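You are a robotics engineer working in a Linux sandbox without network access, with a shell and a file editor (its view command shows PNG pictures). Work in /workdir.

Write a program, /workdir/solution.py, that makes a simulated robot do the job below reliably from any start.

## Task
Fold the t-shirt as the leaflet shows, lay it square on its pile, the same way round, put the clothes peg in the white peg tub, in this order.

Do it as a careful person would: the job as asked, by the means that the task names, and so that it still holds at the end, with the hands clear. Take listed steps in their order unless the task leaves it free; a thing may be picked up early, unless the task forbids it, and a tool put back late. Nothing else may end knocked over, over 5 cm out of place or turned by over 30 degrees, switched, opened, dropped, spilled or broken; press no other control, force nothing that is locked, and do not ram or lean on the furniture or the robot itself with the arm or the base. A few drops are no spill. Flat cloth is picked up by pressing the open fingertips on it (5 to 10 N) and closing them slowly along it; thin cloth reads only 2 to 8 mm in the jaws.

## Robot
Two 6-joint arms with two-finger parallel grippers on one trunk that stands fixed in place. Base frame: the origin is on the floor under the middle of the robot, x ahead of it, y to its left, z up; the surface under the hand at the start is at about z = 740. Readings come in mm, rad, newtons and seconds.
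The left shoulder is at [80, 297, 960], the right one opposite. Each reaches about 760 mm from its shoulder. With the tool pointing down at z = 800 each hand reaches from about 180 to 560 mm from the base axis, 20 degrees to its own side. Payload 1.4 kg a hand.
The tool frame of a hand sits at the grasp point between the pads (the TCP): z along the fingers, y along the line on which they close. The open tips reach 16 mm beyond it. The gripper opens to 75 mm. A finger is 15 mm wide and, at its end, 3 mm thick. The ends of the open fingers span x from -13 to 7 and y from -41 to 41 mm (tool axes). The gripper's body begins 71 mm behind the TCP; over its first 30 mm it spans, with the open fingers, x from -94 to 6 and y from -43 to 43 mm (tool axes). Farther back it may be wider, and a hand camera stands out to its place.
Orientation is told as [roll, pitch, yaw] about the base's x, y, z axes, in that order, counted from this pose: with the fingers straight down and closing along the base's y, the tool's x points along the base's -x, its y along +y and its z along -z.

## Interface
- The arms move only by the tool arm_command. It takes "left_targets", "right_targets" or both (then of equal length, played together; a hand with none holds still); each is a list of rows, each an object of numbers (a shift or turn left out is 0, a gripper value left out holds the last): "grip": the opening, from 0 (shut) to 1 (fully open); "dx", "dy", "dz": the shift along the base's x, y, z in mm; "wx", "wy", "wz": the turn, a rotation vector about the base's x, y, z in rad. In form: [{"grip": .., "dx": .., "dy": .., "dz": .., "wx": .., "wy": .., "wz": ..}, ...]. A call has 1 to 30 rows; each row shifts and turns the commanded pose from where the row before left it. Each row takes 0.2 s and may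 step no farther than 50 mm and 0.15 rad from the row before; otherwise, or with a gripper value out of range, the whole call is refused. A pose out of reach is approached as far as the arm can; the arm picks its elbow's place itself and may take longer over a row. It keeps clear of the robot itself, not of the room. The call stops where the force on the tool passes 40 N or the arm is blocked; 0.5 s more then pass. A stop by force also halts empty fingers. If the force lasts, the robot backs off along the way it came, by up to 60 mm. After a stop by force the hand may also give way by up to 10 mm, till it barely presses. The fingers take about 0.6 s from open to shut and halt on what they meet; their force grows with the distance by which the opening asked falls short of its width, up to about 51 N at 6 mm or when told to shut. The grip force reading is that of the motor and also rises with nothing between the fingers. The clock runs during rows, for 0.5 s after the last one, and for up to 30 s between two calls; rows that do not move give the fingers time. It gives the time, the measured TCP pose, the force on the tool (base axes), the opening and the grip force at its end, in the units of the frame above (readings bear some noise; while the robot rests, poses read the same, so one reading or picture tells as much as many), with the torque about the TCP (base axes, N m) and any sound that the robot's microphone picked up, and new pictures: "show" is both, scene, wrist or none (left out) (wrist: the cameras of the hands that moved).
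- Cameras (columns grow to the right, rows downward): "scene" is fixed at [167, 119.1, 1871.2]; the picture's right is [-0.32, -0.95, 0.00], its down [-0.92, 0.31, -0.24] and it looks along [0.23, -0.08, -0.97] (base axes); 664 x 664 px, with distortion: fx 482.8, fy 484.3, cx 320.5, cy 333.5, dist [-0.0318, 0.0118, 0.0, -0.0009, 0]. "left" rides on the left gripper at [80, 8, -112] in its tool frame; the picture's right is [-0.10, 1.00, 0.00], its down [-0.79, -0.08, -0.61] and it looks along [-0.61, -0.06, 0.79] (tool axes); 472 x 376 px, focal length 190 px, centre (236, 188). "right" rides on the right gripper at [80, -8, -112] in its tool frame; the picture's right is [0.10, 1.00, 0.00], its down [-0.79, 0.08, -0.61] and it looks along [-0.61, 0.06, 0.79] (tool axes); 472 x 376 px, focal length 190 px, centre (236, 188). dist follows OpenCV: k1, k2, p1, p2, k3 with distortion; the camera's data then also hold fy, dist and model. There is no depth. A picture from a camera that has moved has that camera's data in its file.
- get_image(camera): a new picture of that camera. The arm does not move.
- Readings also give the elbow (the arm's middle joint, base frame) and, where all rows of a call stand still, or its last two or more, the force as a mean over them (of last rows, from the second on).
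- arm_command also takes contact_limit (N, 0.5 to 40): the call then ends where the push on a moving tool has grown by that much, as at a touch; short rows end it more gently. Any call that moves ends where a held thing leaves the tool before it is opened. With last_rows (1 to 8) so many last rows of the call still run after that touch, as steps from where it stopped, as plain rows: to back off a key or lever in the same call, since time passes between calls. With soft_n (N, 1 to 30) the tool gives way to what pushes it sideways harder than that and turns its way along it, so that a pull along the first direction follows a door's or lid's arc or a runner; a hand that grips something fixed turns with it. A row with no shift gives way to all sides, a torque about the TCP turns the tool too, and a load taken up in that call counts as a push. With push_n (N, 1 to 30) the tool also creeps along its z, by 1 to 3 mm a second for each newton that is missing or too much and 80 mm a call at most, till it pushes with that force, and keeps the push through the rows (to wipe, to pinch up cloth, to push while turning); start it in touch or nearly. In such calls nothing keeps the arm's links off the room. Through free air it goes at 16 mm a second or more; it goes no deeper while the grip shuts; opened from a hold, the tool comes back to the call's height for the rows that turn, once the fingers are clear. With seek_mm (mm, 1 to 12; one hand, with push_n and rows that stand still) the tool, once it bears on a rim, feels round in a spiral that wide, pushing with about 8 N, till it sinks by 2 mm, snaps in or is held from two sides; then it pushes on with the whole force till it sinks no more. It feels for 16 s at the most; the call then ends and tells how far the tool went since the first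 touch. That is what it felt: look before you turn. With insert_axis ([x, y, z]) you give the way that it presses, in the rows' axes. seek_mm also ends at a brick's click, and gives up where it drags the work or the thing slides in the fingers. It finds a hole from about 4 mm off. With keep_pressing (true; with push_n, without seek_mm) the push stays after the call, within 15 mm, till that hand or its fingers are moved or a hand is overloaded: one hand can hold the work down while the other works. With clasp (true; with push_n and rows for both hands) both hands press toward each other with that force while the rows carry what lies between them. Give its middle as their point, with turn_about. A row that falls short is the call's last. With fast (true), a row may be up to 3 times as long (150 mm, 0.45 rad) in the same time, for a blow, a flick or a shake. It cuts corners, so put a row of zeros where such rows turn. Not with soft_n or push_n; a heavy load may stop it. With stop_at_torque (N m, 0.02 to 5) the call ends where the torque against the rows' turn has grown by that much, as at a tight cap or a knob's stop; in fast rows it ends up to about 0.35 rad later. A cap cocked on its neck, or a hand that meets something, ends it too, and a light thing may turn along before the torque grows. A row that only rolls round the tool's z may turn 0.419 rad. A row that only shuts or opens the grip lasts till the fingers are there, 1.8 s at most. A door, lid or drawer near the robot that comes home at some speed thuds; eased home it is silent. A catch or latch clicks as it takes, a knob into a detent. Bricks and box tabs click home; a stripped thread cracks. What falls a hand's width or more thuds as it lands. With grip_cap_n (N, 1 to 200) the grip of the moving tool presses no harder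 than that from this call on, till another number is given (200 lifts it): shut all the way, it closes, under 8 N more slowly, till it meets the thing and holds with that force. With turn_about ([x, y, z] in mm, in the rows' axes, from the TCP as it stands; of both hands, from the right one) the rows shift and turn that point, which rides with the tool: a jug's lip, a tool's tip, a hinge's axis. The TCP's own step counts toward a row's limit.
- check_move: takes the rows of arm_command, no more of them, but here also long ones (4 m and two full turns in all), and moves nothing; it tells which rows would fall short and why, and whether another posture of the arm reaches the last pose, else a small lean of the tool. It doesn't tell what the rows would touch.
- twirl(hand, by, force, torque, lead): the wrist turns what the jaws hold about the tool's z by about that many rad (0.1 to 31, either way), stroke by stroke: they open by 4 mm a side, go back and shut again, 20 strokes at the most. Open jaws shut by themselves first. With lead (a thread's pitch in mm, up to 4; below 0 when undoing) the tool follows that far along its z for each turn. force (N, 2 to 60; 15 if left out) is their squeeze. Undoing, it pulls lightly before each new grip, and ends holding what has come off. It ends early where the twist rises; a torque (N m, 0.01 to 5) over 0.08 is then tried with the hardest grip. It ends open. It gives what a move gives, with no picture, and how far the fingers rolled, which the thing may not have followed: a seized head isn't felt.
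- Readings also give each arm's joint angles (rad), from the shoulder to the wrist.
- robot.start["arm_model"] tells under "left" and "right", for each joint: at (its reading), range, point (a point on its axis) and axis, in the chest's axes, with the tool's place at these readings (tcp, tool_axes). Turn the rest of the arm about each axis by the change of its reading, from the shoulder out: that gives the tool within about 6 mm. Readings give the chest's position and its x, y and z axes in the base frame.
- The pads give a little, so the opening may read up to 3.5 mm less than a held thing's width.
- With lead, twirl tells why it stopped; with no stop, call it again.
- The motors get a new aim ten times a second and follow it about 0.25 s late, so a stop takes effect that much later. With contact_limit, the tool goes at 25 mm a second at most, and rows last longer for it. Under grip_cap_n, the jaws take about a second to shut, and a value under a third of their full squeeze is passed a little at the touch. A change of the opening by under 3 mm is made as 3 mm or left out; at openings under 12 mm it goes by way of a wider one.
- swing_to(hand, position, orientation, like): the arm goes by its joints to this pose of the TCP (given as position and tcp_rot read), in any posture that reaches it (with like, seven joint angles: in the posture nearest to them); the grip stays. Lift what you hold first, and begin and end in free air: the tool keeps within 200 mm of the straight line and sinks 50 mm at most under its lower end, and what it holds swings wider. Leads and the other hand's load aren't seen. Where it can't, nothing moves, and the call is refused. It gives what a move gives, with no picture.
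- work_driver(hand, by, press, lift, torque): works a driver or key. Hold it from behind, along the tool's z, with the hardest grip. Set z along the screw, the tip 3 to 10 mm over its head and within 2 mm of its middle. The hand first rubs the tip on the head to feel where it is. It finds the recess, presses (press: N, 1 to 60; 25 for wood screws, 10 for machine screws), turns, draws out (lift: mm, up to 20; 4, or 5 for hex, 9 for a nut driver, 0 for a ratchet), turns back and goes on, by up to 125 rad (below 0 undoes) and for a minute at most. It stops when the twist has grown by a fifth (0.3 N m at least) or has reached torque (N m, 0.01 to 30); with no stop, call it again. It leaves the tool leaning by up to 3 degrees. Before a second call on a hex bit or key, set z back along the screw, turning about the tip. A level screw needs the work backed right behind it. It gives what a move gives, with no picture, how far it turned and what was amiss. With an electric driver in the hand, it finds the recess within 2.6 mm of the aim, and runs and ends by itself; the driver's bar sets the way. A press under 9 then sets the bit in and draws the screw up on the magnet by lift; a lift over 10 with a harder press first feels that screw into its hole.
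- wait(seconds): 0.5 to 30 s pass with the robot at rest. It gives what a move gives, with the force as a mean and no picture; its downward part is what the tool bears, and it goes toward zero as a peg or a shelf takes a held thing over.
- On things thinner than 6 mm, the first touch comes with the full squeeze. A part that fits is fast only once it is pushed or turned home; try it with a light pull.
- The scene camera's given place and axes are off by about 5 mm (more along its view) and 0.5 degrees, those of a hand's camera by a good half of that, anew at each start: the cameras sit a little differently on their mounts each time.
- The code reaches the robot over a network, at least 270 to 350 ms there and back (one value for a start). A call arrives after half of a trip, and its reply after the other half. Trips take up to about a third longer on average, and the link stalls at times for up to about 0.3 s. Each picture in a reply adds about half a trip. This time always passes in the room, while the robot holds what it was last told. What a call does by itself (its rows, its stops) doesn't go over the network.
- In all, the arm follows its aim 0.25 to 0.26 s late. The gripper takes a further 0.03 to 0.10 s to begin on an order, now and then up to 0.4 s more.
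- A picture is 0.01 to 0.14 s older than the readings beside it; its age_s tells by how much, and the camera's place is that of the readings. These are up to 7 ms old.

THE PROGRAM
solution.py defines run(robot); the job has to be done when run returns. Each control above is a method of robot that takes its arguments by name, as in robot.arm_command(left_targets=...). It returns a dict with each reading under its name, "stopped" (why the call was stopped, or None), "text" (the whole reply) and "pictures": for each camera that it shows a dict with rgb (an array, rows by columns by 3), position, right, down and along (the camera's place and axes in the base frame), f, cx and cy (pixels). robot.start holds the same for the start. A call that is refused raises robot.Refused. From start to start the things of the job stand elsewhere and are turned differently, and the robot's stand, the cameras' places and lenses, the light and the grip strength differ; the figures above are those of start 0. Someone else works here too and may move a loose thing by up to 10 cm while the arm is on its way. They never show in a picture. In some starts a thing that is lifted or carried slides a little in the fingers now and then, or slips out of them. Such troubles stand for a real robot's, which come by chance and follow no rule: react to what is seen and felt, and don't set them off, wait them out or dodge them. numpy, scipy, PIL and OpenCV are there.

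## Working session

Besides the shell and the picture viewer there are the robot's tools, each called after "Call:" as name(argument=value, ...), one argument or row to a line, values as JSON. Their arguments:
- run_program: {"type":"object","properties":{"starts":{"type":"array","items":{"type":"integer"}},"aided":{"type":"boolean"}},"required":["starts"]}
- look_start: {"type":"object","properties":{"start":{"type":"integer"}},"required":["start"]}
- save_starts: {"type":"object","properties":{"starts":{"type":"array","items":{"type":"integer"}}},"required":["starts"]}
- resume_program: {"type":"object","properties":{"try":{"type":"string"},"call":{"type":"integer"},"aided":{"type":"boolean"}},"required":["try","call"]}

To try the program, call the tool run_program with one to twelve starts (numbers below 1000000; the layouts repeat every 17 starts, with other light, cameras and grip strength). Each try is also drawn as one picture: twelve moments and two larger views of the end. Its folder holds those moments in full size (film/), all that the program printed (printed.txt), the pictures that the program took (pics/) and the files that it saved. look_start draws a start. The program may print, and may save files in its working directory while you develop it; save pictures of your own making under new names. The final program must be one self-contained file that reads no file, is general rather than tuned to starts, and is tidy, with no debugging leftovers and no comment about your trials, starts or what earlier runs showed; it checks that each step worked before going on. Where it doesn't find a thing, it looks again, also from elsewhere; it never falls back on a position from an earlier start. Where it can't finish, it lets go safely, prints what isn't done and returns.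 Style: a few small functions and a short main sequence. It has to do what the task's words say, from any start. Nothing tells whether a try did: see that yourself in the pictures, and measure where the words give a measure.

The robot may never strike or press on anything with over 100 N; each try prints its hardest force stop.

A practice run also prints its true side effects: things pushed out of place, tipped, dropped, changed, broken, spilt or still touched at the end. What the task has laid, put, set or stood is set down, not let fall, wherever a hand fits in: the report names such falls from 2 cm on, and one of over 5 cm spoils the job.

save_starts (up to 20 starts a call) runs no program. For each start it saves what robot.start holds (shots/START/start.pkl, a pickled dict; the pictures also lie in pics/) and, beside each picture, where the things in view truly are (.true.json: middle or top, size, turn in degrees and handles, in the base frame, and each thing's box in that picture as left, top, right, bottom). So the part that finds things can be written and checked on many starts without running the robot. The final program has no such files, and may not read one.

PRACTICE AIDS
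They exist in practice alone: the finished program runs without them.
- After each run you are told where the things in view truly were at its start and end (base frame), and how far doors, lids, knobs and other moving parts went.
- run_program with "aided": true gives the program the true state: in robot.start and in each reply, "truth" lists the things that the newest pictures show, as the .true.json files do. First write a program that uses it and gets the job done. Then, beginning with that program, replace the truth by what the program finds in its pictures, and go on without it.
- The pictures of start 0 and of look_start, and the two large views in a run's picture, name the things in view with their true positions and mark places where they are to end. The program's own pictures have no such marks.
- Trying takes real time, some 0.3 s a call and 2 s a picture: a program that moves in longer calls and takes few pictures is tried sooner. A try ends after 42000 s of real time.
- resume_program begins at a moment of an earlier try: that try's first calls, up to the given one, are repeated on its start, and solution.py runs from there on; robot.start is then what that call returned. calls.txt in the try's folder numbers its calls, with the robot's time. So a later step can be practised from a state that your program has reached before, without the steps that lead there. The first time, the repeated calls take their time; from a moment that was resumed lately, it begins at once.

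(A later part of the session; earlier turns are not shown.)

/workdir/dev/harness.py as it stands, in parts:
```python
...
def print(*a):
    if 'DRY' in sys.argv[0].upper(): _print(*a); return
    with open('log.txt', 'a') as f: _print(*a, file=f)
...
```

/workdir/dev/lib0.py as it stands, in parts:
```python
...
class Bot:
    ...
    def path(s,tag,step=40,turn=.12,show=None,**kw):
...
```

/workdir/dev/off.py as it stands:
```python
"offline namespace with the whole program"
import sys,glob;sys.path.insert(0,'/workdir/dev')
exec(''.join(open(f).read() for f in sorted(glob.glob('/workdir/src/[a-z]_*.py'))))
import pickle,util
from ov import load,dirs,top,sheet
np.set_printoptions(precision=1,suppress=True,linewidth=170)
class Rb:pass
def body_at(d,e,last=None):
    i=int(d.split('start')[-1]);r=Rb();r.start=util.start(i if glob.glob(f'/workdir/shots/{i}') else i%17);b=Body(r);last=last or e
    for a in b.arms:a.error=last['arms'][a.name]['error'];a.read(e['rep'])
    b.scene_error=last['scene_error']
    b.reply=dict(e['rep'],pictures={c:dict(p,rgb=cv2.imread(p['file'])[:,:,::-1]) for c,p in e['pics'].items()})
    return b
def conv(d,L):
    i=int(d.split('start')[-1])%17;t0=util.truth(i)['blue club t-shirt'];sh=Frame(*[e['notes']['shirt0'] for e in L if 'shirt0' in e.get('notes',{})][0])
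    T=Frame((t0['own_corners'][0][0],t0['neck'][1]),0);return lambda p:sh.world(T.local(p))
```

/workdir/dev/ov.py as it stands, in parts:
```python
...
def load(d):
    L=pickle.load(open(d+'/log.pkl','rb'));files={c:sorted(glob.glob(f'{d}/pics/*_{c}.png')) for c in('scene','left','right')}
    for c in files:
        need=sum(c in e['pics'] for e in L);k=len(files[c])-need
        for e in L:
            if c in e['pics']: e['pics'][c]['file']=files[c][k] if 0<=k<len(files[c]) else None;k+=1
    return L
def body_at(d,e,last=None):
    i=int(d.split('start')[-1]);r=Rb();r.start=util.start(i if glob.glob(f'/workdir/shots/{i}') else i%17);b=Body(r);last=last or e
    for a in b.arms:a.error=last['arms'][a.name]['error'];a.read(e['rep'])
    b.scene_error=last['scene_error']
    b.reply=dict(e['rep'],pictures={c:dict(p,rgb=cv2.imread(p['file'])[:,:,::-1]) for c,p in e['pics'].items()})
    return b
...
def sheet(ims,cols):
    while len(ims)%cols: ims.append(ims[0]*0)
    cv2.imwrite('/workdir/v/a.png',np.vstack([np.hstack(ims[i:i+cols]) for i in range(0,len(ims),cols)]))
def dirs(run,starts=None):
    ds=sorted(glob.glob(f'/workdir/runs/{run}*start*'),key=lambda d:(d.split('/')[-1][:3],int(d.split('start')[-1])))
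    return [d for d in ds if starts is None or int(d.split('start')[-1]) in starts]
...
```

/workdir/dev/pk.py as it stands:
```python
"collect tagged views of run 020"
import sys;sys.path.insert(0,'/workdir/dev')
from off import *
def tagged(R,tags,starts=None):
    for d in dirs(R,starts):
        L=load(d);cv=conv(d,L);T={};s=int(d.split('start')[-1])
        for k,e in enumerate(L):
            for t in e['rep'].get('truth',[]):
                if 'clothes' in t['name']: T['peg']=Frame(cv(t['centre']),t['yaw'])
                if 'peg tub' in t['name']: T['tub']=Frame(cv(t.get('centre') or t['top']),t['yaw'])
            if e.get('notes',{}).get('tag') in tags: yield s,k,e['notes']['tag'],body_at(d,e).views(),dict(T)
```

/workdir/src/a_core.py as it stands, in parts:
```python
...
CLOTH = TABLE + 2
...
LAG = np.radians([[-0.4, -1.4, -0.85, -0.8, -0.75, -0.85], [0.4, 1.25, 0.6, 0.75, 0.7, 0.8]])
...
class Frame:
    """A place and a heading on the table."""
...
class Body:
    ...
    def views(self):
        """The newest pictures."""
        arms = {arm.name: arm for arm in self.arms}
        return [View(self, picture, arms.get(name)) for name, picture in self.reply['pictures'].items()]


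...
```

```bash
cd /workdir; cat dev/fin.py; cat dev/wd.py; python dev/fin.py 021; python dev/wd.py 021; grep -h "on pile" runs/021*/log.txt | cut -c1-220
```

```text
"fin.py R: the laid shirts from above (check_laid views) with the pile's true box"
import sys;sys.path.insert(0,'/workdir/dev')
from pk import *
ims=[]
for d in dirs(sys.argv[1],eval(sys.argv[2]) if len(sys.argv)>2 else None):
    L=load(d);K=[k for k,e in enumerate(L) if 'offsets' in e.get('notes',{}) and e['who']=='travel'];F=[e['notes']['pilefit'] for e in L if 'pilefit' in e.get('notes',{})]
    if not K: continue
    pile=Frame(*F[0][:2])
    for k in K[0]-1,K[0]:
        v=body_at(d,L[k]).views()[0];im=top(v,pile,(-160,160),(-150,150),1.0,PILE+15)
        cv2.rectangle(im,(150-107,160-122),(150+107,160+122),(0,0,255));cv2.putText(im,d.split('start')[-1],(3,18),0,.6,(0,0,255),2);ims.append(im)
sheet(ims,6)
"widths along the strip, the pack and the laid shirt"
import sys;sys.path.insert(0,'/workdir/dev')
from pk import *
def prof(views,fr,us,th,level=CLOTH):
    p,n=outline_of(views,th,level);p=fr.local(p);n=n@fr.axes.T;o=[]
    for s in 1,-1:
        o.append([np.median(s*p[m,1]) if (m:=(s*n[:,1]>.7)&(abs(p[:,0]-u)<12)&(abs(s*p[:,1]-100)<45)).sum()>2 else np.nan for u in us])
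    return np.array(o)
S=[];P=[];Q=[];Z=[]
for d in dirs(sys.argv[1]):
    L=load(d);N=lambda t:[k for k,e in enumerate(L) if t in e.get('notes',{})]
    if len(N('pack'))<2: continue
    V=lambda k,n:[v for e in L[k-n+1:k+1] if e['pics'] for v in body_at(d,e).views()]
    k=N('strip')[-1];s=prof(V(k,3),Frame(*L[k]['notes']['strip'][:2]),[-220,-150,-75,0,60,120,160,200],16);S.append(s)
    k=N('pack')[0];p=prof(V(k,2),Frame(*L[k]['notes']['pack'][:2]),[-90,-45,0,40,80],18);P.append(p)
    k=N('pack')[-1];q=prof(V(k,2),Frame(*L[k]['notes']['pack'][:2]),[90,45,0,-40,-80],18);Q.append(q)
    k=[k for k in N('offsets') if L[k]['who']=='travel'][0];z=prof(V(k,2),Frame(*L[N('pilefit')[0]]['notes']['pilefit'][:2]),[-90,-45,0,40,80],10,PILE+4);Z.append(z)
    f=lambda a:' '.join(f'{x:3.0f}' for x in a.sum(0))
    print(d[-3:],'strip',f(s),'| pack',f(p),'| turned',f(q),'| laid',f(z))
np.set_printoptions(precision=0)
for A in S,P,Q,Z: print(np.nanmean(A,0).tolist().__repr__()[:0],np.nanmean(A,0)[0],np.nanmean(A,0)[1])
103 strip 189 193 198 194 188 194 192 188 | pack 207 210 204 199 195 | turned 211 213 208 199 192 | laid 203 208 222 232 231
104 strip 184 188 188 185 177 189 191 188 | pack 199 200 200 196 192 | turned 203 203 202 196 189 | laid 200 210 227 237 222
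105 strip 190 200 201 196 184 189 187 183 | pack 206 210 206 199 189 | turned 206 210 204 194 188 | laid 206 214 224 232 228
108 strip 182 195 205 209 198 195 193 193 | pack 210 206 200 197 197 | turned 207 203 199 196 197 | laid 211 216 221 229 231
109 strip 194 194 193 184 178 182 182 181 | pack 191 194 198 202 200 | turned 195 197 199 200 197 | laid 189 194 208 214 213
110 strip 194 198 200 195 188 194 192 189 | pack 212 209 205 201 198 | turned 209 210 206 200 194 | laid 203 205 222 236 229
112 strip 194 198 197 199 188 192 190 187 | pack 205 203 201 200 199 | turned 201 201 200 198 199 | laid 210 209 220 234 224
114 strip 190 196 201 196 191 196 197 195 | pack 210 213 206 204 197 | turned 215 215 209 204 198 | laid 208 208 220 229 223
115 strip 190 197 197 198 191 196 196 193 | pack 208 207 204 202 198 | turned 207 206 204 202 199 | laid 205 208 219 228 229
116 strip 192 203 204 202 191 196 196 194 | pack 206 216 212 203 198 | turned 210 216 211 200 198 | laid 215 214 216 225 225
 [95. 99. 98. 95. 91. 98. 99. 99.] [ 94.  98. 101. 101.  97.  94.  93.  90.]
 [104. 105. 102.  99.  97.] [102. 102. 102. 101.  99.]
 [101. 102. 102. 101.  98.] [105. 105. 102.  98.  97.]
 [102. 104. 110. 115. 110.] [103. 104. 110. 114. 115.]
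   on pile laid middle [-2.9  8.2] corners [ 113.  125. -104.  108. -129.  -87.  109. -114.] top 815.0 neck [125.9   0.6] fit [-1.6  4.1]
   on pile laid middle [-6.9  1.6] corners [-116.   92. -112.  -98.  106. -110.   94.  122.] top 816.0 neck [121.2  -8.1] fit [ 1.  -0.3]
   on pile laid middle [-19.1   1.3] corners [  90.  113. -133.   99. -130.  -93.   96. -115.] top 819.0 neck [108.1  -0.2] fit [4.9 0.5]
   on pile laid middle [-0.1 -3.2] corners [ 104.  112. -115.   96. -100. -103.  110. -119.] top 817.0 neck [118.5  10.9] fit [ 3.  -2.6]
   on pile laid middle [-3.6  8.1] corners [ 102.  113. -116.   98. -111.  -86.  110.  -93.] top 818.0 neck [121.   -0.1] fit [-3.1  2.9]
   on pile laid middle [ 1.9 -1.8] corners [-105.  102. -109. -100.  105. -117.  116.  108.] top 817.0 neck [122.9  -5.3] fit [-2.4 -0.8]
   on pile laid middle [0.8 0.7] corners [ 115.  107. -109.  106. -113.  -99.  111. -111.] top 815.0 neck [123.5   3.4] fit [-1.   0.3]
   on pile laid middle [-2.  -3.3] corners [ 119.   95. -112.  106. -115. -103.  101. -111.] top 816.0 neck [120.5   2.3] fit [-2.   4.8]
   on pile laid middle [-0.2 -1.5] corners [-112.  101. -113.  -97.  114. -117.  109.  107.] top 819.0 neck [122.2  -4.7] fit [0.  0.3]
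   on pile laid middle [ 0.9 -0.7] corners [ 106.  112. -108.   98. -106. -107.  112. -106.] top 820.0 neck [118.6   7.5] fit [ 0.8 -0.6]
```

View /workdir/v/a.png

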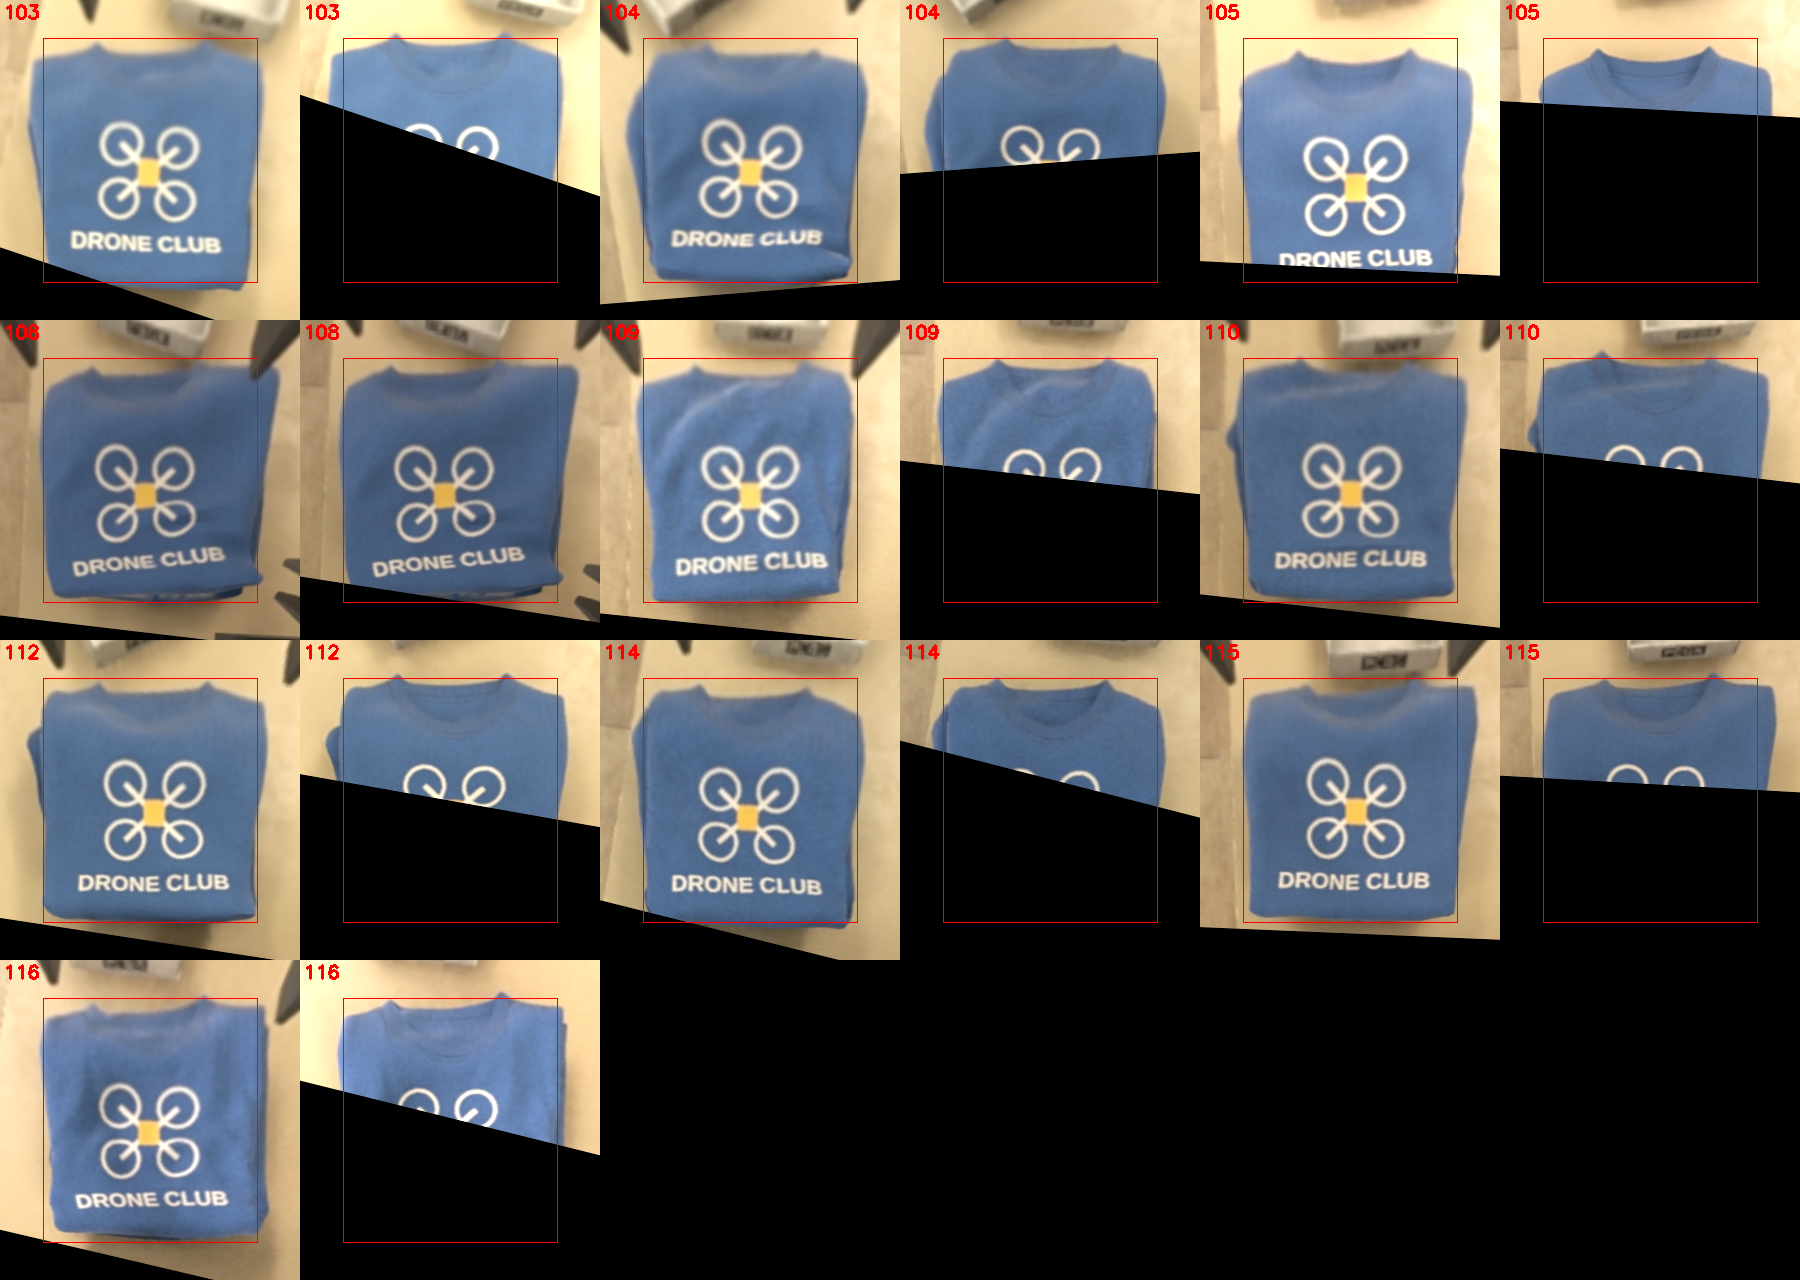

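```bash
cd /workdir; cat dev/pk.py; cat > dev/st.py <<'E'
"st.py R: the strips from above"
import sys;sys.path.insert(0,'/workdir/dev')
from pk import *
ims=[]
for d in dirs(sys.argv[1],eval(sys.argv[2]) if len(sys.argv)>2 else None):
    L=load(d);K=[k for k,e in enumerate(L) if 'strip' in e.get('notes',{})]
    if not K: continue
    k=K[0];fr=Frame(*L[k]['notes']['strip'][:2])
    parts=[]
    for kk,ur in (k-1,(20,270)),(k,(-260,20)):
        vs=body_at(d,L[kk]).views()
        a=top(vs[0],fr,ur,(-130,130),1.0,CLOTH+8);b=top(vs[1],fr,ur,(-130,130),1.0,CLOTH+8)
        if vs[0].arm.name=='right':a,b=b,a
        a[:,130:]=b[:,130:];parts.append(a)
    im=np.vstack(parts);im=np.clip((im.astype(float)/255)**0.8*255,0,255).astype(np.uint8)
    for x in 30,230: cv2.line(im,(x,0),(x,530),(0,0,255))
    cv2.putText(im,d.split('start')[-1],(3,18),0,.6,(0,0,255),2);ims.append(im)
sheet(ims,5)
E
python dev/st.py 021
```

```text
"collect tagged views of run 020"
import sys;sys.path.insert(0,'/workdir/dev')
from off import *
def tagged(R,tags,starts=None):
    for d in dirs(R,starts):
        L=load(d);cv=conv(d,L);T={};s=int(d.split('start')[-1])
        for k,e in enumerate(L):
            for t in e['rep'].get('truth',[]):
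                if 'clothes' in t['name']: T['peg']=Frame(cv(t['centre']),t['yaw'])
                if 'peg tub' in t['name']: T['tub']=Frame(cv(t.get('centre') or t['top']),t['yaw'])
            if e.get('notes',{}).get('tag') in tags: yield s,k,e['notes']['tag'],body_at(d,e).views(),dict(T)
```

View /workdir/v/a.png

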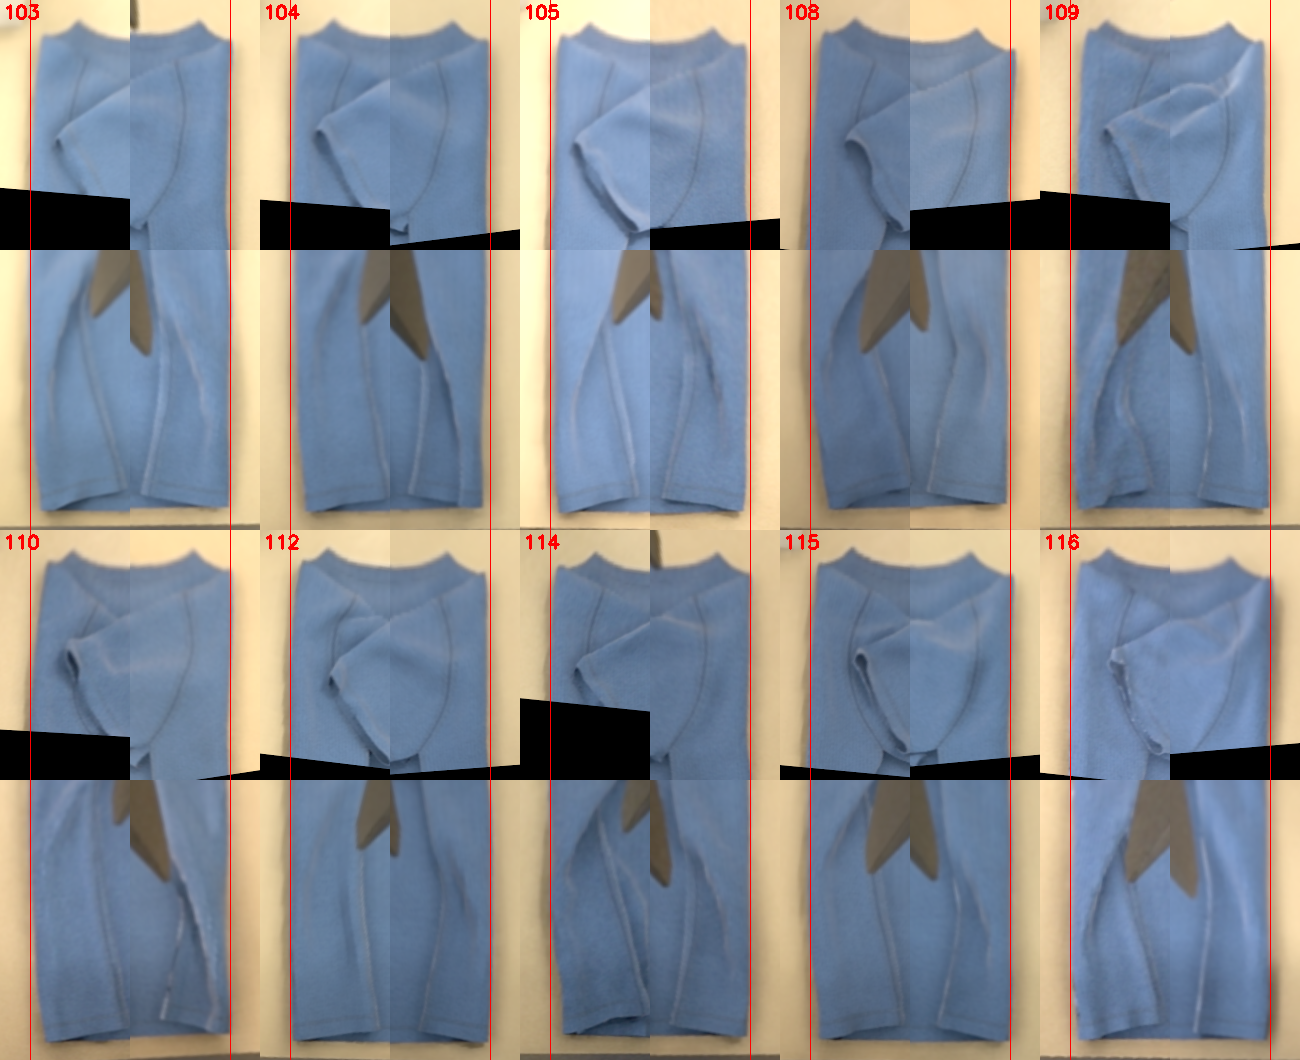

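```bash
cd /workdir; python - <<'E'
import sys;sys.path.insert(0,'/workdir/dev')
from pk import *
Z=[]
for R in '020','021':
  for d in dirs(R):
    L=load(d);P=[e for e in L if e['who']=='pinch']
    print(d[-8:],' '.join('/'.join(f"{e['arms'][n]['tip'][2]:.0f}" for n in e['moved'])+e['moved'][0][0]*(len(e['moved'])==1)+'!'*(not e['ok']) for e in P))
E
for s in 104 108; do echo == $s; awk '/way_down|carry|let_go|offsets|!!|pile/' runs/021_start$s/log.txt | tail -32 | cut -c1-210; done
```

```text
_start18 750r 761r
_start22 746r 755r
_start29 740r 753r
_start30 748r 758r
_start36 743r 758r
_start40 746r 758r
_start51 750r 761r
_start54 742r 752r
_start58 750r 759r
_start62 743r 755r
_start65 743r 757r
_start67 747r 760r
start103 740l 743l 740r 739r 744/738 747/742
start104 741l 741l 746r 745r 742/746! 742/744 742l 746/748
start105 738l 738l 743r 744r 738/746 738l 742/751
start107 749l 744l 733r 733r 733r
start108 745l 745l 739r 737r 743/739! 742/740 750/744
start109 744l 738l 740r 741r 740/742 745/745
start110 737l 738l 747r 744r 738/742 742/745
start112 742l 740l 741r 740r 741/740 746/746
start114 746l 741l 742r 742r 742/741 741l 749/745
start115 745l 744l 743r 742r 746/742 750/747
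start116 743l 740l 740r 738r 740/740 740l 745/746
start117 745l 742l 735r 735r 734r
== 104
 12 let_go    t=40.5 T=33842 l tip [233.6  -9.4 835.3] miss [ 2.4 -2.9  3.3] F [-0.1, 1.8, -1.6] w 29.7 0.0 
 19 let_go    t=63.2 T=34537 l tip [ 540.5 -106.   833.5] miss [ 4.6 -8.2  1.5] F [0.3, 0.3, -2.3] w 30.0 0.0 
 29 let_go    t=92.9 T=35102 r tip [240.8 -31.9 833.2] miss [ 8.8 10.4  1.2] F [0.4, -2.2, -2.5] w 29.7 0.0 
 36 let_go    t=115.3 T=35582 r tip [547.9  49.9 855.3] miss [ 8.5  8.  17.3] F [-4.7, -4.4, -2.0] w 26.3 0.1 
    !! stopped in row 5 (right hand): the force on the tool passed its limit at 40 N (the readings are from after the stop); the commanded pose is now the measured one
 55 let_go    t=167.6 T=36202 l tip [303.6  28.6 842.2] miss [ 8.9 -7.5  9.9] F [-0.9, 1.7, -2.7] w 30.5 0.0 
 64 let_go    t=190.8 T=36975 l tip [559.5  49.2 827.2] miss [ -0.9   3.  -16.8] F [6.0, -2.9, -3.0] w 29.7 0.1 
 64 let_go    t=190.8 T=36975 r tip [ 564.1 -103.6  837.1] miss [-1.7 -2.9 -6.9] F [-13.8, -3.5, -2.0] w 30.5 0.0 
   pile [321.8 378.9] -10.1 true (array([320.8, 379.3]), -10.0)
 85 carry     t=258.0 T=38158 l tip [ 355.4   89.5 1017.6] miss [-4.8 -1.1 -3.1] F [3.5, -0.4, 2.7] w 6.7 8.0 
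 85 carry     t=258.0 T=38158 r tip [ 336.3  -77.5 1030. ] miss [-1.   3.4  9.3] F [1.2, -1.9, -3.9] w 7.3 18.8 
 86 carry     t=261.6 T=38315 l tip [ 441.8  446.4 1016. ] miss [-0.7  1.1 -5.7] F [-6.2, -7.9, -4.7] w 6.7 8.0 
 86 carry     t=261.6 T=38315 r tip [ 409.5  276.7 1018.3] miss [-2.8  1.8 -0.4] F [-4.5, -11.1, -3.9] w 7.3 18.5 
 87 carry     t=265.9 T=38464 l tip [281.5 470.9 834.6] miss [ 1.8 -3.3  2. ] F [0.8, -1.8, 3.0] w 6.4 5.9 
 87 carry     t=265.9 T=38464 r tip [258.1 303.1 830.5] miss [ 4.3 -0.  -1.7] F [-0.5, -1.1, 2.5] w 7.0 17.6 
   offsets [42.1 -4.  -4. ]
 88 carry     t=268.3 T=38542 l tip [246.8 479.4 808.2] miss [-0.  -0.7 -0.8] F [0.9, -1.7, 2.5] w 6.2 6.4 
 88 carry     t=268.3 T=38542 r tip [232.7 311.7 817.4] miss [4.4 4.  8.4] F [-4.7, -15.5, -0.6] w 7.0 17.7 
 89 carry     t=271.4 T=38643 l tip [235.9 482.4 796. ] miss [ 3.  -0.1  1. ] F [1.7, -1.1, 4.0] w 6.2 6.3 
 89 carry     t=271.4 T=38643 r tip [221.3 315.3 803.8] miss [6.9 5.2 8.8] F [-0.9, -5.8, 5.5] w 7.3 18.3 
 90 let_go    t=274.0 T=38738 l tip [227.7 482.9 794.3] miss [0. 0. 0.] F [-1.8, 0.5, -0.3] w 26.3 0.4 NOT OK
 90 let_go    t=274.0 T=38738 r tip [207.2 313.6 803.1] miss [0. 0. 0.] F [-0.1, -1.5, 0.6] w 25.8 0.1 NOT OK
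    !! stopped in row 4 (right hand): the arm was blocked (arm near the robot's body); the commanded pose is now the measured one
 91 let_go    t=276.2 T=38795 l tip [233.6 487.4 873.3] miss [ 5.9  4.4 -1. ] F [-1.2, 0.1, -3.1] w 26.3 0.0 
 91 let_go    t=276.2 T=38795 r tip [212.9 320.5 895.7] miss [ 5.7  6.9 12.6] F [-3.7, -11.6, -0.2] w 25.8 0.1 
   offsets [ 6.8 -2.7 -4. ]
   on pile laid middle [-6.9  1.6] corners [-116.   92. -112.  -98.  106. -110.   94.  122.] top 816.0 neck [121.2  -8.1] fit [ 1.  -0.3]
== 108
 12 let_go    t=39.3 T=33848 l tip [232.4  86.8 833.3] miss [ 3.2 -6.9  1.3] F [-0.4, 1.4, -1.6] w 30.0 0.0 
 21 let_go    t=64.6 T=34578 l tip [547.   -8.1 847.4] miss [ 13.3 -10.3  15.4] F [-5.9, 3.9, 1.8] w 30.2 0.0 
 30 let_go    t=92.3 T=35148 r tip [230.1  58.7 838.8] miss [2.3 5.2 6.8] F [0.4, -0.7, -1.4] w 30.2 0.1 
 37 let_go    t=114.5 T=35583 r tip [538.3 147.6 845.7] miss [4.7 4.4 7.7] F [1.5, -0.6, -1.9] w 26.3 0.1 
    !! stopped in row 5 (left hand): the force on the tool passed its limit at 40 N (the readings are from after the stop); the commanded pose is now the measured one
 59 let_go    t=176.4 T=36504 l tip [554.  116.7 839.8] miss [-3.8  5.4 -4.2] F [-1.5, 0.4, -2.5] w 30.2 0.0 
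 59 let_go    t=176.4 T=36504 r tip [566.9 -53.9 838.4] miss [ 4.  -5.5 -5.6] F [2.5, 1.4, -2.6] w 30.0 0.2 
   pile [308.2 496. ] 2.3 true (array([305.2, 498.5]), 2.0)
 82 carry     t=247.5 T=37688 l tip [ 373.2  110.  1023.8] miss [-3.  -0.5  2.4] F [5.0, -0.3, 1.8] w 7.3 21.0 
 82 carry     t=247.5 T=37688 r tip [ 329.4  -50.3 1031. ] miss [4.  1.8 9.6] F [1.5, -0.6, -4.2] w 7.6 17.5 
 83 carry     t=256.2 T=38118 l tip [ 399.7  572.6 1027.2] miss [ 1.3 -5.  -3.4] F [-4.1, -10.8, -5.2] w 7.3 20.8 
 83 carry     t=256.2 T=38118 r tip [ 400.2  413.2 1013.4] miss [-5.1  5.9  1.7] F [-5.6, -8.8, 2.0] w 7.0 14.7 
 84 carry     t=263.0 T=38432 l tip [243.8 572.6 835.6] miss [-0.7 -5.2  1.9] F [2.3, -0.6, 3.8] w 7.0 19.9 
 84 carry     t=263.0 T=38432 r tip [261.6 409.3 843.1] miss [ 5.9  1.6 11.7] F [-2.6, -4.9, -0.6] w 6.7 12.9 
   offsets [21.8 -6.5 -2. ]
 85 carry     t=266.6 T=38554 l tip [224.8 574.5 809.8] miss [ 3.4 -3.3  0.8] F [1.4, -2.8, 3.0] w 7.0 20.2 
 85 carry     t=266.6 T=38554 r tip [247.4 409.9 821.8] miss [ 1.1  1.6 12.8] F [-0.5, 3.2, 3.3] w 6.4 12.3 
 86 carry     t=269.2 T=38641 l tip [216.7 574.8 799.5] miss [ 3.3 -2.7  4.5] F [2.8, -2.7, 6.6] w 7.3 21.1 
 86 carry     t=269.2 T=38641 r tip [240.9 413.2 809. ] miss [ 2.6  5.2 14. ] F [-4.9, -14.4, 4.3] w 6.4 12.9 
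 87 let_go    t=273.9 T=38746 l tip [189.2 586.5 869.5] miss [-4.8 10.2 -5.5] F [-0.3, 0.2, -4.7] w 26.3 0.0 
 87 let_go    t=273.9 T=38746 r tip [212.5 402.  860.6] miss [  3.2  -4.8 -14.4] F [2.9, 17.0, -1.2] w 26.0 0.0 
    !! right hand out of reach, approached as far as the arm can: row 1 (row 1: the arm would meet the other arm; short by 28.0 mm and 0.0 rad)
    !! left hand out of reach, approached as far as the arm can: row 3 (row 3: the arm would meet the other arm; short by 21.0 mm and 0.035 rad)
   offsets [ 2.7 11.   2. ]
    !! right hand out of reach, approached as far as the arm can: row 1 (row 1: the arm would meet the other arm; short by 44.0 mm and 0.017 rad)
    !! left hand out of reach, approached as far as the arm can: row 2 (row 2: the arm would meet the other arm; short by 35.0 mm and 0.087 rad)
   on pile laid middle [-0.1 -3.2] corners [ 104.  112. -115.   96. -100. -103.  110. -119.] top 817.0 neck [118.5  10.9] fit [ 3.  -2.6]
    !! right hand out of reach, approached as far as the arm can: row 1 (row 1: the arm would meet the other arm; short by 45.0 mm and 0.017 rad)
    !! left hand out of reach, approached as far as the arm can: row 2 (row 2: the arm would meet the other arm; short by 45.0 mm and 0.052 rad)
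    !! right hand out of reach, approached as far as the arm can: row 1 (row 1: the arm would meet the other arm; short by 46.0 mm and 0.017 rad)
    !! left hand out of reach, approached as far as the arm can: row 2 (row 2: the arm would meet the other arm; short by 35.0 mm and 0.052 rad)
```

```bash
cd /workdir; awk '$1>=87 || /!!|see/' runs/021_start108/log.txt | sed -n '/87 let_go/,$p' | grep -v "spot" | head -70 | cut -c1-190; cat dev/dry.py | head -120
```

```text
 87 let_go    t=273.9 T=38746 l tip [189.2 586.5 869.5] miss [-4.8 10.2 -5.5] F [-0.3, 0.2, -4.7] w 26.3 0.0 
 87 let_go    t=273.9 T=38746 r tip [212.5 402.  860.6] miss [  3.2  -4.8 -14.4] F [2.9, 17.0, -1.2] w 26.0 0.0 
 88 travel    t=275.5 T=38750 r tip [215.  401.6 866.3] miss [0. 0. 0.] F [3.5, 12.9, -2.9] w 26.0 0.1 NOT OK
    !! right hand out of reach, approached as far as the arm can: row 1 (row 1: the arm would meet the other arm; short by 28.0 mm and 0.0 rad)
 89 travel    t=280.0 T=38760 l tip [ 261.4  504.9 1016.8] miss [-1.8 10.7  0.8] F [-0.8, 0.6, -3.1] w 75.0 0.0 
 90 travel    t=281.6 T=38764 l tip [ 289.   497.5 1013.6] miss [0. 0. 0.] F [-5.8, -3.7, -4.6] w 75.0 0.0 NOT OK
    !! left hand out of reach, approached as far as the arm can: row 3 (row 3: the arm would meet the other arm; short by 21.0 mm and 0.035 rad)
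   offsets [ 2.7 11.   2. ]
 91 travel    t=283.0 T=38767 r tip [213.6 401.8 866.5] miss [0. 0. 0.] F [1.1, 6.6, -2.8] w 26.0 0.0 NOT OK
    !! right hand out of reach, approached as far as the arm can: row 1 (row 1: the arm would meet the other arm; short by 44.0 mm and 0.017 rad)
 92 travel    t=284.3 T=38772 l tip [ 289.3  497.7 1014. ] miss [0. 0. 0.] F [-4.4, -2.5, -3.5] w 75.0 0.0 NOT OK
    !! left hand out of reach, approached as far as the arm can: row 2 (row 2: the arm would meet the other arm; short by 35.0 mm and 0.087 rad)
   on pile laid middle [-0.1 -3.2] corners [ 104.  112. -115.   96. -100. -103.  110. -119.] top 817.0 neck [118.5  10.9] fit [ 3.  -2.6]
 93 travel    t=286.0 T=38775 r tip [214.5 401.4 866.7] miss [0. 0. 0.] F [0.9, 5.1, -2.5] w 63.0 0.1 NOT OK
    !! right hand out of reach, approached as far as the arm can: row 1 (row 1: the arm would meet the other arm; short by 45.0 mm and 0.017 rad)
 94 travel    t=287.3 T=38778 l tip [ 289.7  497.6 1014.5] miss [0. 0. 0.] F [-5.0, -3.5, -3.3] w 75.0 0.1 NOT OK
    !! left hand out of reach, approached as far as the arm can: row 2 (row 2: the arm would meet the other arm; short by 45.0 mm and 0.052 rad)
   see peg tub (array([530., 493.]), np.int64(73)) true (array([529.2, 501. ]), -107.0)
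 95 travel    t=288.8 T=38782 r tip [215.6 402.1 871.8] miss [0. 0. 0.] F [1.7, 7.0, -2.6] w 72.0 0.0 NOT OK
    !! right hand out of reach, approached as far as the arm can: row 1 (row 1: the arm would meet the other arm; short by 46.0 mm and 0.017 rad)
 96 travel    t=290.1 T=38785 l tip [ 289.9  497.6 1013.9] miss [0. 0. 0.] F [-5.3, -2.7, -3.3] w 75.0 0.0 NOT OK
    !! left hand out of reach, approached as far as the arm can: row 2 (row 2: the arm would meet the other arm; short by 35.0 mm and 0.052 rad)
   see peg tub (array([530., 493.]), np.int64(73)) true (array([529.2, 501. ]), -107.0)
 97 travel    t=292.3 T=38789 l tip [ 256.   468.9 1002.8] miss [ 6.  -1.1  2.8] F [5.3, 4.0, 2.9] w 75.0 0.0 
 98 travel    t=297.9 T=38801 r tip [ 334.  -255.6 1004.2] miss [-6.   4.4 14.2] F [4.4, 0.5, 2.5] w 75.0 0.0 
   see clothes (array([ 334.3, -184.6]), np.float64(-180.0)) true (array([ 340.4, -185.6]), 1.0)
   white_around False
 99 travel    t=300.4 T=38805 r tip [ 324.6 -183.8  856.5] miss [-9.7  0.8  1.5] F [0.8, -1.2, 2.4] w 49.0 0.1 
   see clothes (array([ 334.4, -182.7]), np.float64(-178.5)) true (array([ 340.4, -185.6]), 1.0)
100 pick_peg  t=302.7 T=38810 r tip [ 333.9 -181.9  794.8] miss [-0.5  0.8  4.8] F [0.4, 0.3, 2.2] w 49.0 0.0 
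   see clothes (array([ 336. , -183.2]), np.float64(-179.0)) true (array([ 340.4, -185.6]), 1.0)
101 pick_peg  t=304.6 T=38813 r tip [ 339.  -182.7  767.6] miss [3.  0.5 6.6] F [0.9, 1.2, 3.0] w 49.0 0.0 
102 pick_peg  t=306.3 T=38816 r tip [ 338.1 -182.2  751.1] miss [2.  1.  6.1] F [0.3, 1.4, 3.6] w 49.0 0.1 
103 pick_peg  t=307.9 T=38818 r tip [ 337.3 -181.9  750.7] miss [1.3 1.3 5.7] F [-4.3, -2.0, 0.9] w 24.9 0.0 
104 pick_peg  t=309.4 T=38821 r tip [ 341.7 -180.   801.4] miss [5.7 3.1 6.4] F [-0.4, -0.7, -3.8] w 0.0 0.2 
105 pick_peg  t=311.3 T=38824 r tip [ 345.  -179.5  866. ] miss [ 8.9  3.7 11. ] F [0.4, -0.3, -2.9] w 49.3 0.0 
106 travel    t=313.6 T=38828 r tip [ 234.7 -226.7 1004.8] miss [ 4.8  1.5 14.8] F [1.3, -0.6, 1.8] w 75.0 0.0 
   see clothes (array([ 331.9, -186.3]), np.float64(178.8)) true (array([ 340.4, -184.6]), 1.0)
   white_around False
107 travel    t=316.4 T=38833 r tip [ 324.  -191.7  854.4] miss [-7.9 -5.4 -0.6] F [-5.2, -1.6, -0.6] w 51.0 0.1 
   see clothes (array([ 335.3, -183.6]), np.float64(-179.6)) true (array([ 340.4, -184.6]), 1.0)
108 pick_peg  t=318.7 T=38838 r tip [ 324.8 -187.7  790.4] miss [-10.5  -4.    0.4] F [-0.1, -0.3, 2.0] w 47.9 0.1 
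   see clothes (array([ 335.4, -182.3]), np.float64(-179.0)) true (array([ 340.4, -184.6]), 1.0)
109 pick_peg  t=320.6 T=38841 r tip [ 337.1 -182.2  768.4] miss [1.8 0.1 7.4] F [-0.3, -0.7, 3.2] w 47.9 0.0 
110 pick_peg  t=322.2 T=38843 r tip [ 335.3 -180.8  752.5] miss [-0.   1.4  7.5] F [0.7, -1.8, 3.4] w 47.9 0.0 
111 pick_peg  t=323.9 T=38846 r tip [ 338.6 -181.2  752.2] miss [3.3 1.  7.2] F [-4.5, -1.9, 2.4] w 24.1 0.0 
112 pick_peg  t=325.4 T=38848 r tip [ 346.3 -178.1  803.1] miss [10.9  4.2  8.1] F [-0.5, -0.1, -3.3] w 0.0 0.1 
113 pick_peg  t=327.2 T=38851 r tip [ 351.7 -175.9  866.6] miss [16.3  6.3 11.6] F [-0.6, -0.3, -1.8] w 48.4 0.1 
114 travel    t=329.5 T=38855 r tip [ 244.6 -221.9 1006.1] miss [ 7.9  3.  16.1] F [-0.2, 0.7, -1.2] w 75.0 0.0 
   see clothes (array([ 331.9, -185.5]), np.float64(179.1)) true (array([ 340.4, -184.6]), 1.0)
   white_around False
115 travel    t=332.1 T=38861 r tip [ 321.6 -189.1  852.3] miss [-10.2  -3.6  -2.7] F [-0.1, 1.8, 1.8] w 51.0 0.1 
   see clothes (array([ 335.2, -184.4]), np.float64(-179.9)) true (array([ 340.4, -184.6]), 1.0)
116 pick_peg  t=334.4 T=38866 r tip [ 324.8 -189.1  790.4] miss [-10.5  -4.8   0.4] F [-0.3, 1.5, 2.9] w 47.9 0.1 
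   see clothes (array([ 337.3, -183.6]), np.float64(-178.5)) true (array([ 340.4, -184.6]), 1.0)
117 pick_peg  t=336.2 T=38869 r tip [ 334.  -184.7  765.4] miss [-3.3 -1.   4.4] F [-0.1, -0.4, 2.2] w 47.9 0.0 
118 pick_peg  t=337.9 T=38871 r tip [ 335.3 -183.9  750.5] miss [-2.  -0.3  5.5] F [0.0, 0.1, 1.9] w 47.9 0.0 
119 pick_peg  t=340.6 T=38876 r tip [ 335.5 -184.4  749.4] miss [-1.9 -0.8  4.4] F [-2.8, -1.3, 1.9] w 14.6 21.5 
120 pick_peg  t=342.0 T=38878 r tip [ 341.6 -182.5  799.8] miss [4.2 1.1 4.8] F [-0.1, 1.3, -3.8] w 14.6 21.4 
121 travel    t=344.6 T=38884 r tip [409.6   9.7 809.1] miss [-0.4 -0.3 -0.9] F [-7.8, -7.0, -0.2] w 14.6 21.3 
122 bring     t=346.3 T=38887 r tip [407.7   5.7 800.1] miss [-2.3 -4.3  7.1] F [0.5, -0.6, 1.7] w 14.6 20.9 
123 set_down  t=348.4 T=38891 r tip [408.3   8.3 767.9] miss [-1.7 -1.7  6.9] F [1.0, 0.9, 1.9] w 14.6 20.8 
124 set_down  t=350.6 T=38896 r tip [408.4   9.1 751.1] miss [-1.6 -0.9  6.1] F [-3.8, -3.0, 3.5] w 14.6 26.8 
125 set_down  t=353.5 T=38900 r tip [410.8   9.9 858.1] miss [ 0.8 -0.1  3.1] F [-0.7, -0.6, -1.6] w 28.6 0.2 
126 travel    t=357.6 T=38907 r tip [ 245.6 -475.1 1012.1] miss [-4.4 -5.1 12.1] F [4.1, -3.8, 2.6] w 74.5 0.1 
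127 travel    t=361.2 T=38913 l tip [317.6  86.6 988.8] miss [ 3.1 -3.  -1.2] F [-5.6, 5.4, -3.6] w 75.0 0.0 
   see clothes (array([423.8,   6.2]), np.float64(-177.4)) true (array([423.9,   2.2]), 0.0)
   white_around False
128 travel    t=364.2 T=38918 l tip [426.2   4.9 853.6] miss [ 2.4 -1.3 -1.4] F [-10.2, 6.5, -2.1] w 49.0 0.2 
   see clothes (array([425.5,   4.9]), np.float64(179.6)) true (array([423.9,   2.2]), 0.0)
"kinematic dry run with a flat synthetic picture"
import sys,importlib.util
sys.path.insert(0,'/workdir/dev')
from kin import *
from fit0 import POLY
class Fake:
    class Refused(Exception):pass
    def __init__(s,i):
        s.start=start(i); T={**truth(i%17),**truth(i)}; s.start['truth']=list(T.values()); s.k={h:Kin(s.start['arm_model'][h]) for h in('left','right')}
        s.q={h:s.k[h].at.copy() for h in s.k}; s.c={h:s.k[h].fk(s.q[h]) for h in s.k}; s.t=0; s.g={h:1 for h in s.k}
        import re;PILES=eval(re.search(r'PILES = (\{.*?\})',open('/workdir/dev/h2.py').read(),re.S).group(1));s.pile=PILES[i%17]
        u=T.get('peg tub') or T['white peg tub'];s.tub=(*(u.get('centre') or u['top'])[:2],u['yaw']);s.peg=(*T['clothes peg']['centre'][:2],T['clothes peg']['yaw']);s.held=None
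        t=T['blue club t-shirt'];s.org=np.array([t['own_corners'][0][0],t['neck'][1]]);s.paint([POLY+s.org])
        s.mount={h:(s.c[h][1].T@(s.start['pictures'][h]['position']-s.c[h][0]),Rm(s.start['pictures'][h])@s.c[h][1]) for h in s.k}
        s.start['pictures']={c:s.pic(c) for c in('scene','left','right')}
    def paint(s,polys):
        s.tex=np.full((1200,1800,3),(215,180,130),'u1')
        for p in polys: cv2.fillPoly(s.tex,[((p+[0,900])[:,::-1]*16).round().astype('i4')],(50,90,150),cv2.LINE_AA,4)
    def things(s,p,uv,d,img):
        def rect(z,pose,u0,u1,w,col):
            G=(p['position']+d*((z-p['position'][2])/np.minimum(d[:,2:],-.01)))[:,:2]-pose[:2];a=np.radians(pose[2]);u=G@[np.cos(a),np.sin(a)];v=G@[-np.sin(a),np.cos(a)]
            img.reshape(-1,3)[(u>u0)&(u<u1)&(abs(v)<w)]=col
        for z in 744,758,772: rect(z,s.tub,-62,62,42,(175,168,160))
        rect(758,s.tub,-48,48,30,(235,225,215))
        if not s.held: rect(749,s.peg,-37,37,10,(170,30,30))
        rect(772,s.pile,-112,112,101,(50,90,150))
        G=(p['position']+d*((781-p['position'][2])/np.minimum(d[:,2:],-.01)))[:,:2]-s.pile[:2];a=np.radians(s.pile[2]);u=abs(G@[np.cos(a),np.sin(a)]+40);v=abs(G@[-np.sin(a),np.cos(a)]-3)
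        img.reshape(-1,3)[(abs(np.hypot(u-26.5,v-27.5)-19.5)<2.5)|((u<13)&(v<10))]=(235,225,215)
    def pic(s,c):
        p=dict(s.start['pictures'][c])
        if c!='scene':
            P,R=s.k[c].fk(s.q[c]);p['position']=P+R@s.mount[c][0];p['right'],p['down'],p['along']=s.mount[c][1]@R.T
        h,w=p['rgb'].shape[:2];uv=np.stack(np.meshgrid(np.arange(w),np.arange(h)),-1).reshape(-1,2)
        d=ray(p,uv);G=p['position']+d*((742-p['position'][2])/np.minimum(d[:,2:],-.01));G=G.reshape(h,w,3).astype('f4')
        p['rgb']=cv2.remap(s.tex,G[...,1]+900,G[...,0],cv2.INTER_LINEAR)
        s.things(p,uv,d,p['rgb'])
        if c!='scene':p['rgb'][200:]=40
        return p
    def arm_command(s,**a):
        n=0;moved=[]
        for h in s.k:
            worst=0
            for r in a.get(h+'_targets',[]):
                d=np.array([r.get(k,0) for k in('dx','dy','dz')]);w=np.array([r.get(k,0) for k in('wx','wy','wz')])
                m=3 if a.get('fast') else 1
                assert np.linalg.norm(d)<=50.01*m and np.linalg.norm(w)<=.1501*m,(d,w)
                s.g[h]=r.get('grip',s.g[h]); assert 0<=s.g[h]<=1
                s.c[h]=(s.c[h][0]+d,Rot.from_rotvec(w).as_matrix()@s.c[h][1])
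                q,e=s.k[h].ik(*s.c[h],s.q[h]);worst=max(worst,e)
                fr=np.radians([0.42,1.4,.85,.85,.77,.85]);s.q[h]=np.clip(s.q[h],q-fr,q+fr)
                P,R=s.k[h].fk(s.q[h])
                if s.g[h]<.03 and not s.held and np.linalg.norm(P-[*s.peg[:2],760])<25: s.held=h
                if s.held==h and s.g[h]>.1: s.held=None;s.peg=(*(P+16*R[:,2])[:2],np.degrees(np.arctan2(R[1,0],R[0,0])));print('   q peg set',s.peg,P,'tub',s.tub)
            n=max(n,len(a.get(h+'_targets',[])))
            if h+'_targets' in a: moved.append(h)
            if worst>2: print('   !!!',h,'short by',round(worst),s.q[h])
        assert 1<=n<=30
        s.t+=.2*n+.9
        cams={'both':['scene']+moved,'scene':['scene'],'wrist':moved}.get(a.get('show'),[])
        o=dict(t=s.t,stopped=None,text='',pictures={c:s.pic(c) for c in cams},truth=s.start['truth'])
        for h in s.k:
            p,R=s.k[h].fk(s.q[h])
            o.update({h+'_position':p.tolist(),h+'_tcp_rot':Rot.from_matrix(R@R0).as_euler('xyz').tolist(),h+'_contact_force':[0,0,0],h+'_gripper_width':max(20 if s.held==h else 6,75*s.g[h]),h+'_gripper_force':50*(s.g[h]<.03),h+'_joint angles':np.insert(s.q[h],2,0).tolist()})
        return o
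if __name__=='__main__':
    import os;os.chdir('/tmp')
    sp=importlib.util.spec_from_file_location('s','/workdir/solution.py');m=importlib.util.module_from_spec(sp);sp.loader.exec_module(m)
    for i in sys.argv[1:]: print('== start',i);f=Fake(int(i));m.run(f);print('== time',f.t)
```

```bash
cd /workdir; python - <<'E'
import sys;sys.path.insert(0,'/workdir/dev')
from pk import *
M=[];D=[]
for d in dirs('021'):
    L=load(d);dev={'left':[], 'right':[]}
    for e in L:
        for n in e['moved']:
            a=e['arms'][n]
            if e['pics'] and e['ok'] and a['tip'][2]>850: M.append(np.linalg.norm(a['tip']-a['goal'][0]))
            dev[n].append((a['lag']-LAG).mean(0))
    print(d[-3:],*[np.round(np.abs(dev[n]).max(0)*1000) for n in dev],'|',*[np.round(np.median(dev[n],0)*1000) for n in dev])
print(np.percentile(M,[50,90,97,99,100]))
E
```

```text
103 [11. 17. 27. 20.  7.  8.] [13. 24. 25. 29.  8. 10.] | [-3. -0.  1. -1. -1. -1.] [-4. -3.  2.  0. -2. -3.]
104 [ 8. 19. 26. 13. 11.  7.] [13. 30. 30. 30. 23. 19.] | [ 0. -0.  1. -1. -1.  0.] [ 0.  0. -2. -1. -0.  2.]
105 [ 8. 12. 29. 25. 22. 10.] [ 7. 17. 30. 28. 19.  7.] | [-1. -3. -1. -1.  2. -1.] [-2. -6.  3. -1. -3.  1.]
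107 [ 8. 13. 22. 11.  7.  8.] [ 6. 15. 11. 15.  6.  8.] | [ 0. -1.  4. -5. -2. -2.] [ 2. -7.  1. -6. -1.  1.]
108 [12. 15. 26. 30. 30. 21.] [30. 30. 30. 28. 29. 30.] | [-1.  1.  0. -1.  0.  0.] [-4.  0. -5. -0. -3. -4.]
109 [ 9. 20. 30. 21. 16. 12.] [ 8. 20. 22. 23. 12. 10.] | [-0. -4.  3. -2. -1.  4.] [ -2.   1. -11.   5.   1.  -1.]
110 [ 7. 23. 30. 23. 15. 10.] [11. 16. 30. 11. 13. 10.] | [ -1.   6. -12.   5.   0.   1.] [-1. -2.  0. -3. -1. -0.]
112 [11. 23. 26. 27. 26. 10.] [10. 24. 30. 30. 14.  9.] | [-1.  7. -7.  0. -2.  0.] [ 1. -0. -3.  1.  1.  2.]
114 [ 8. 16. 29. 17.  7. 13.] [ 9. 18. 24. 15. 12. 12.] | [-0.  2.  2. -3. -2.  0.] [ 1. -2.  2. -2. -1.  0.]
115 [13. 18. 29. 30. 28. 10.] [ 7. 17. 20. 21.  7.  9.] | [ 1. -1.  3. -5.  1.  1.] [ 2. -7.  3. -1. -1.  3.]
116 [14. 11. 13. 30. 30. 11.] [ 8. 21. 27. 30. 15.  8.] | [-0.  1. -3. -1.  1.  2.] [ 2.  0. -4.  1. -0.  1.]
117 [ 6. 10. 11.  8.  4.  4.] [ 6.  8.  8. 10.  5.  5.] | [ 1. -1. -2. -4. -2.  1.] [ 0. -2. -3.  5. -1. -2.]
[ 4.2  7.7 11.5 15.4 21.9]
```

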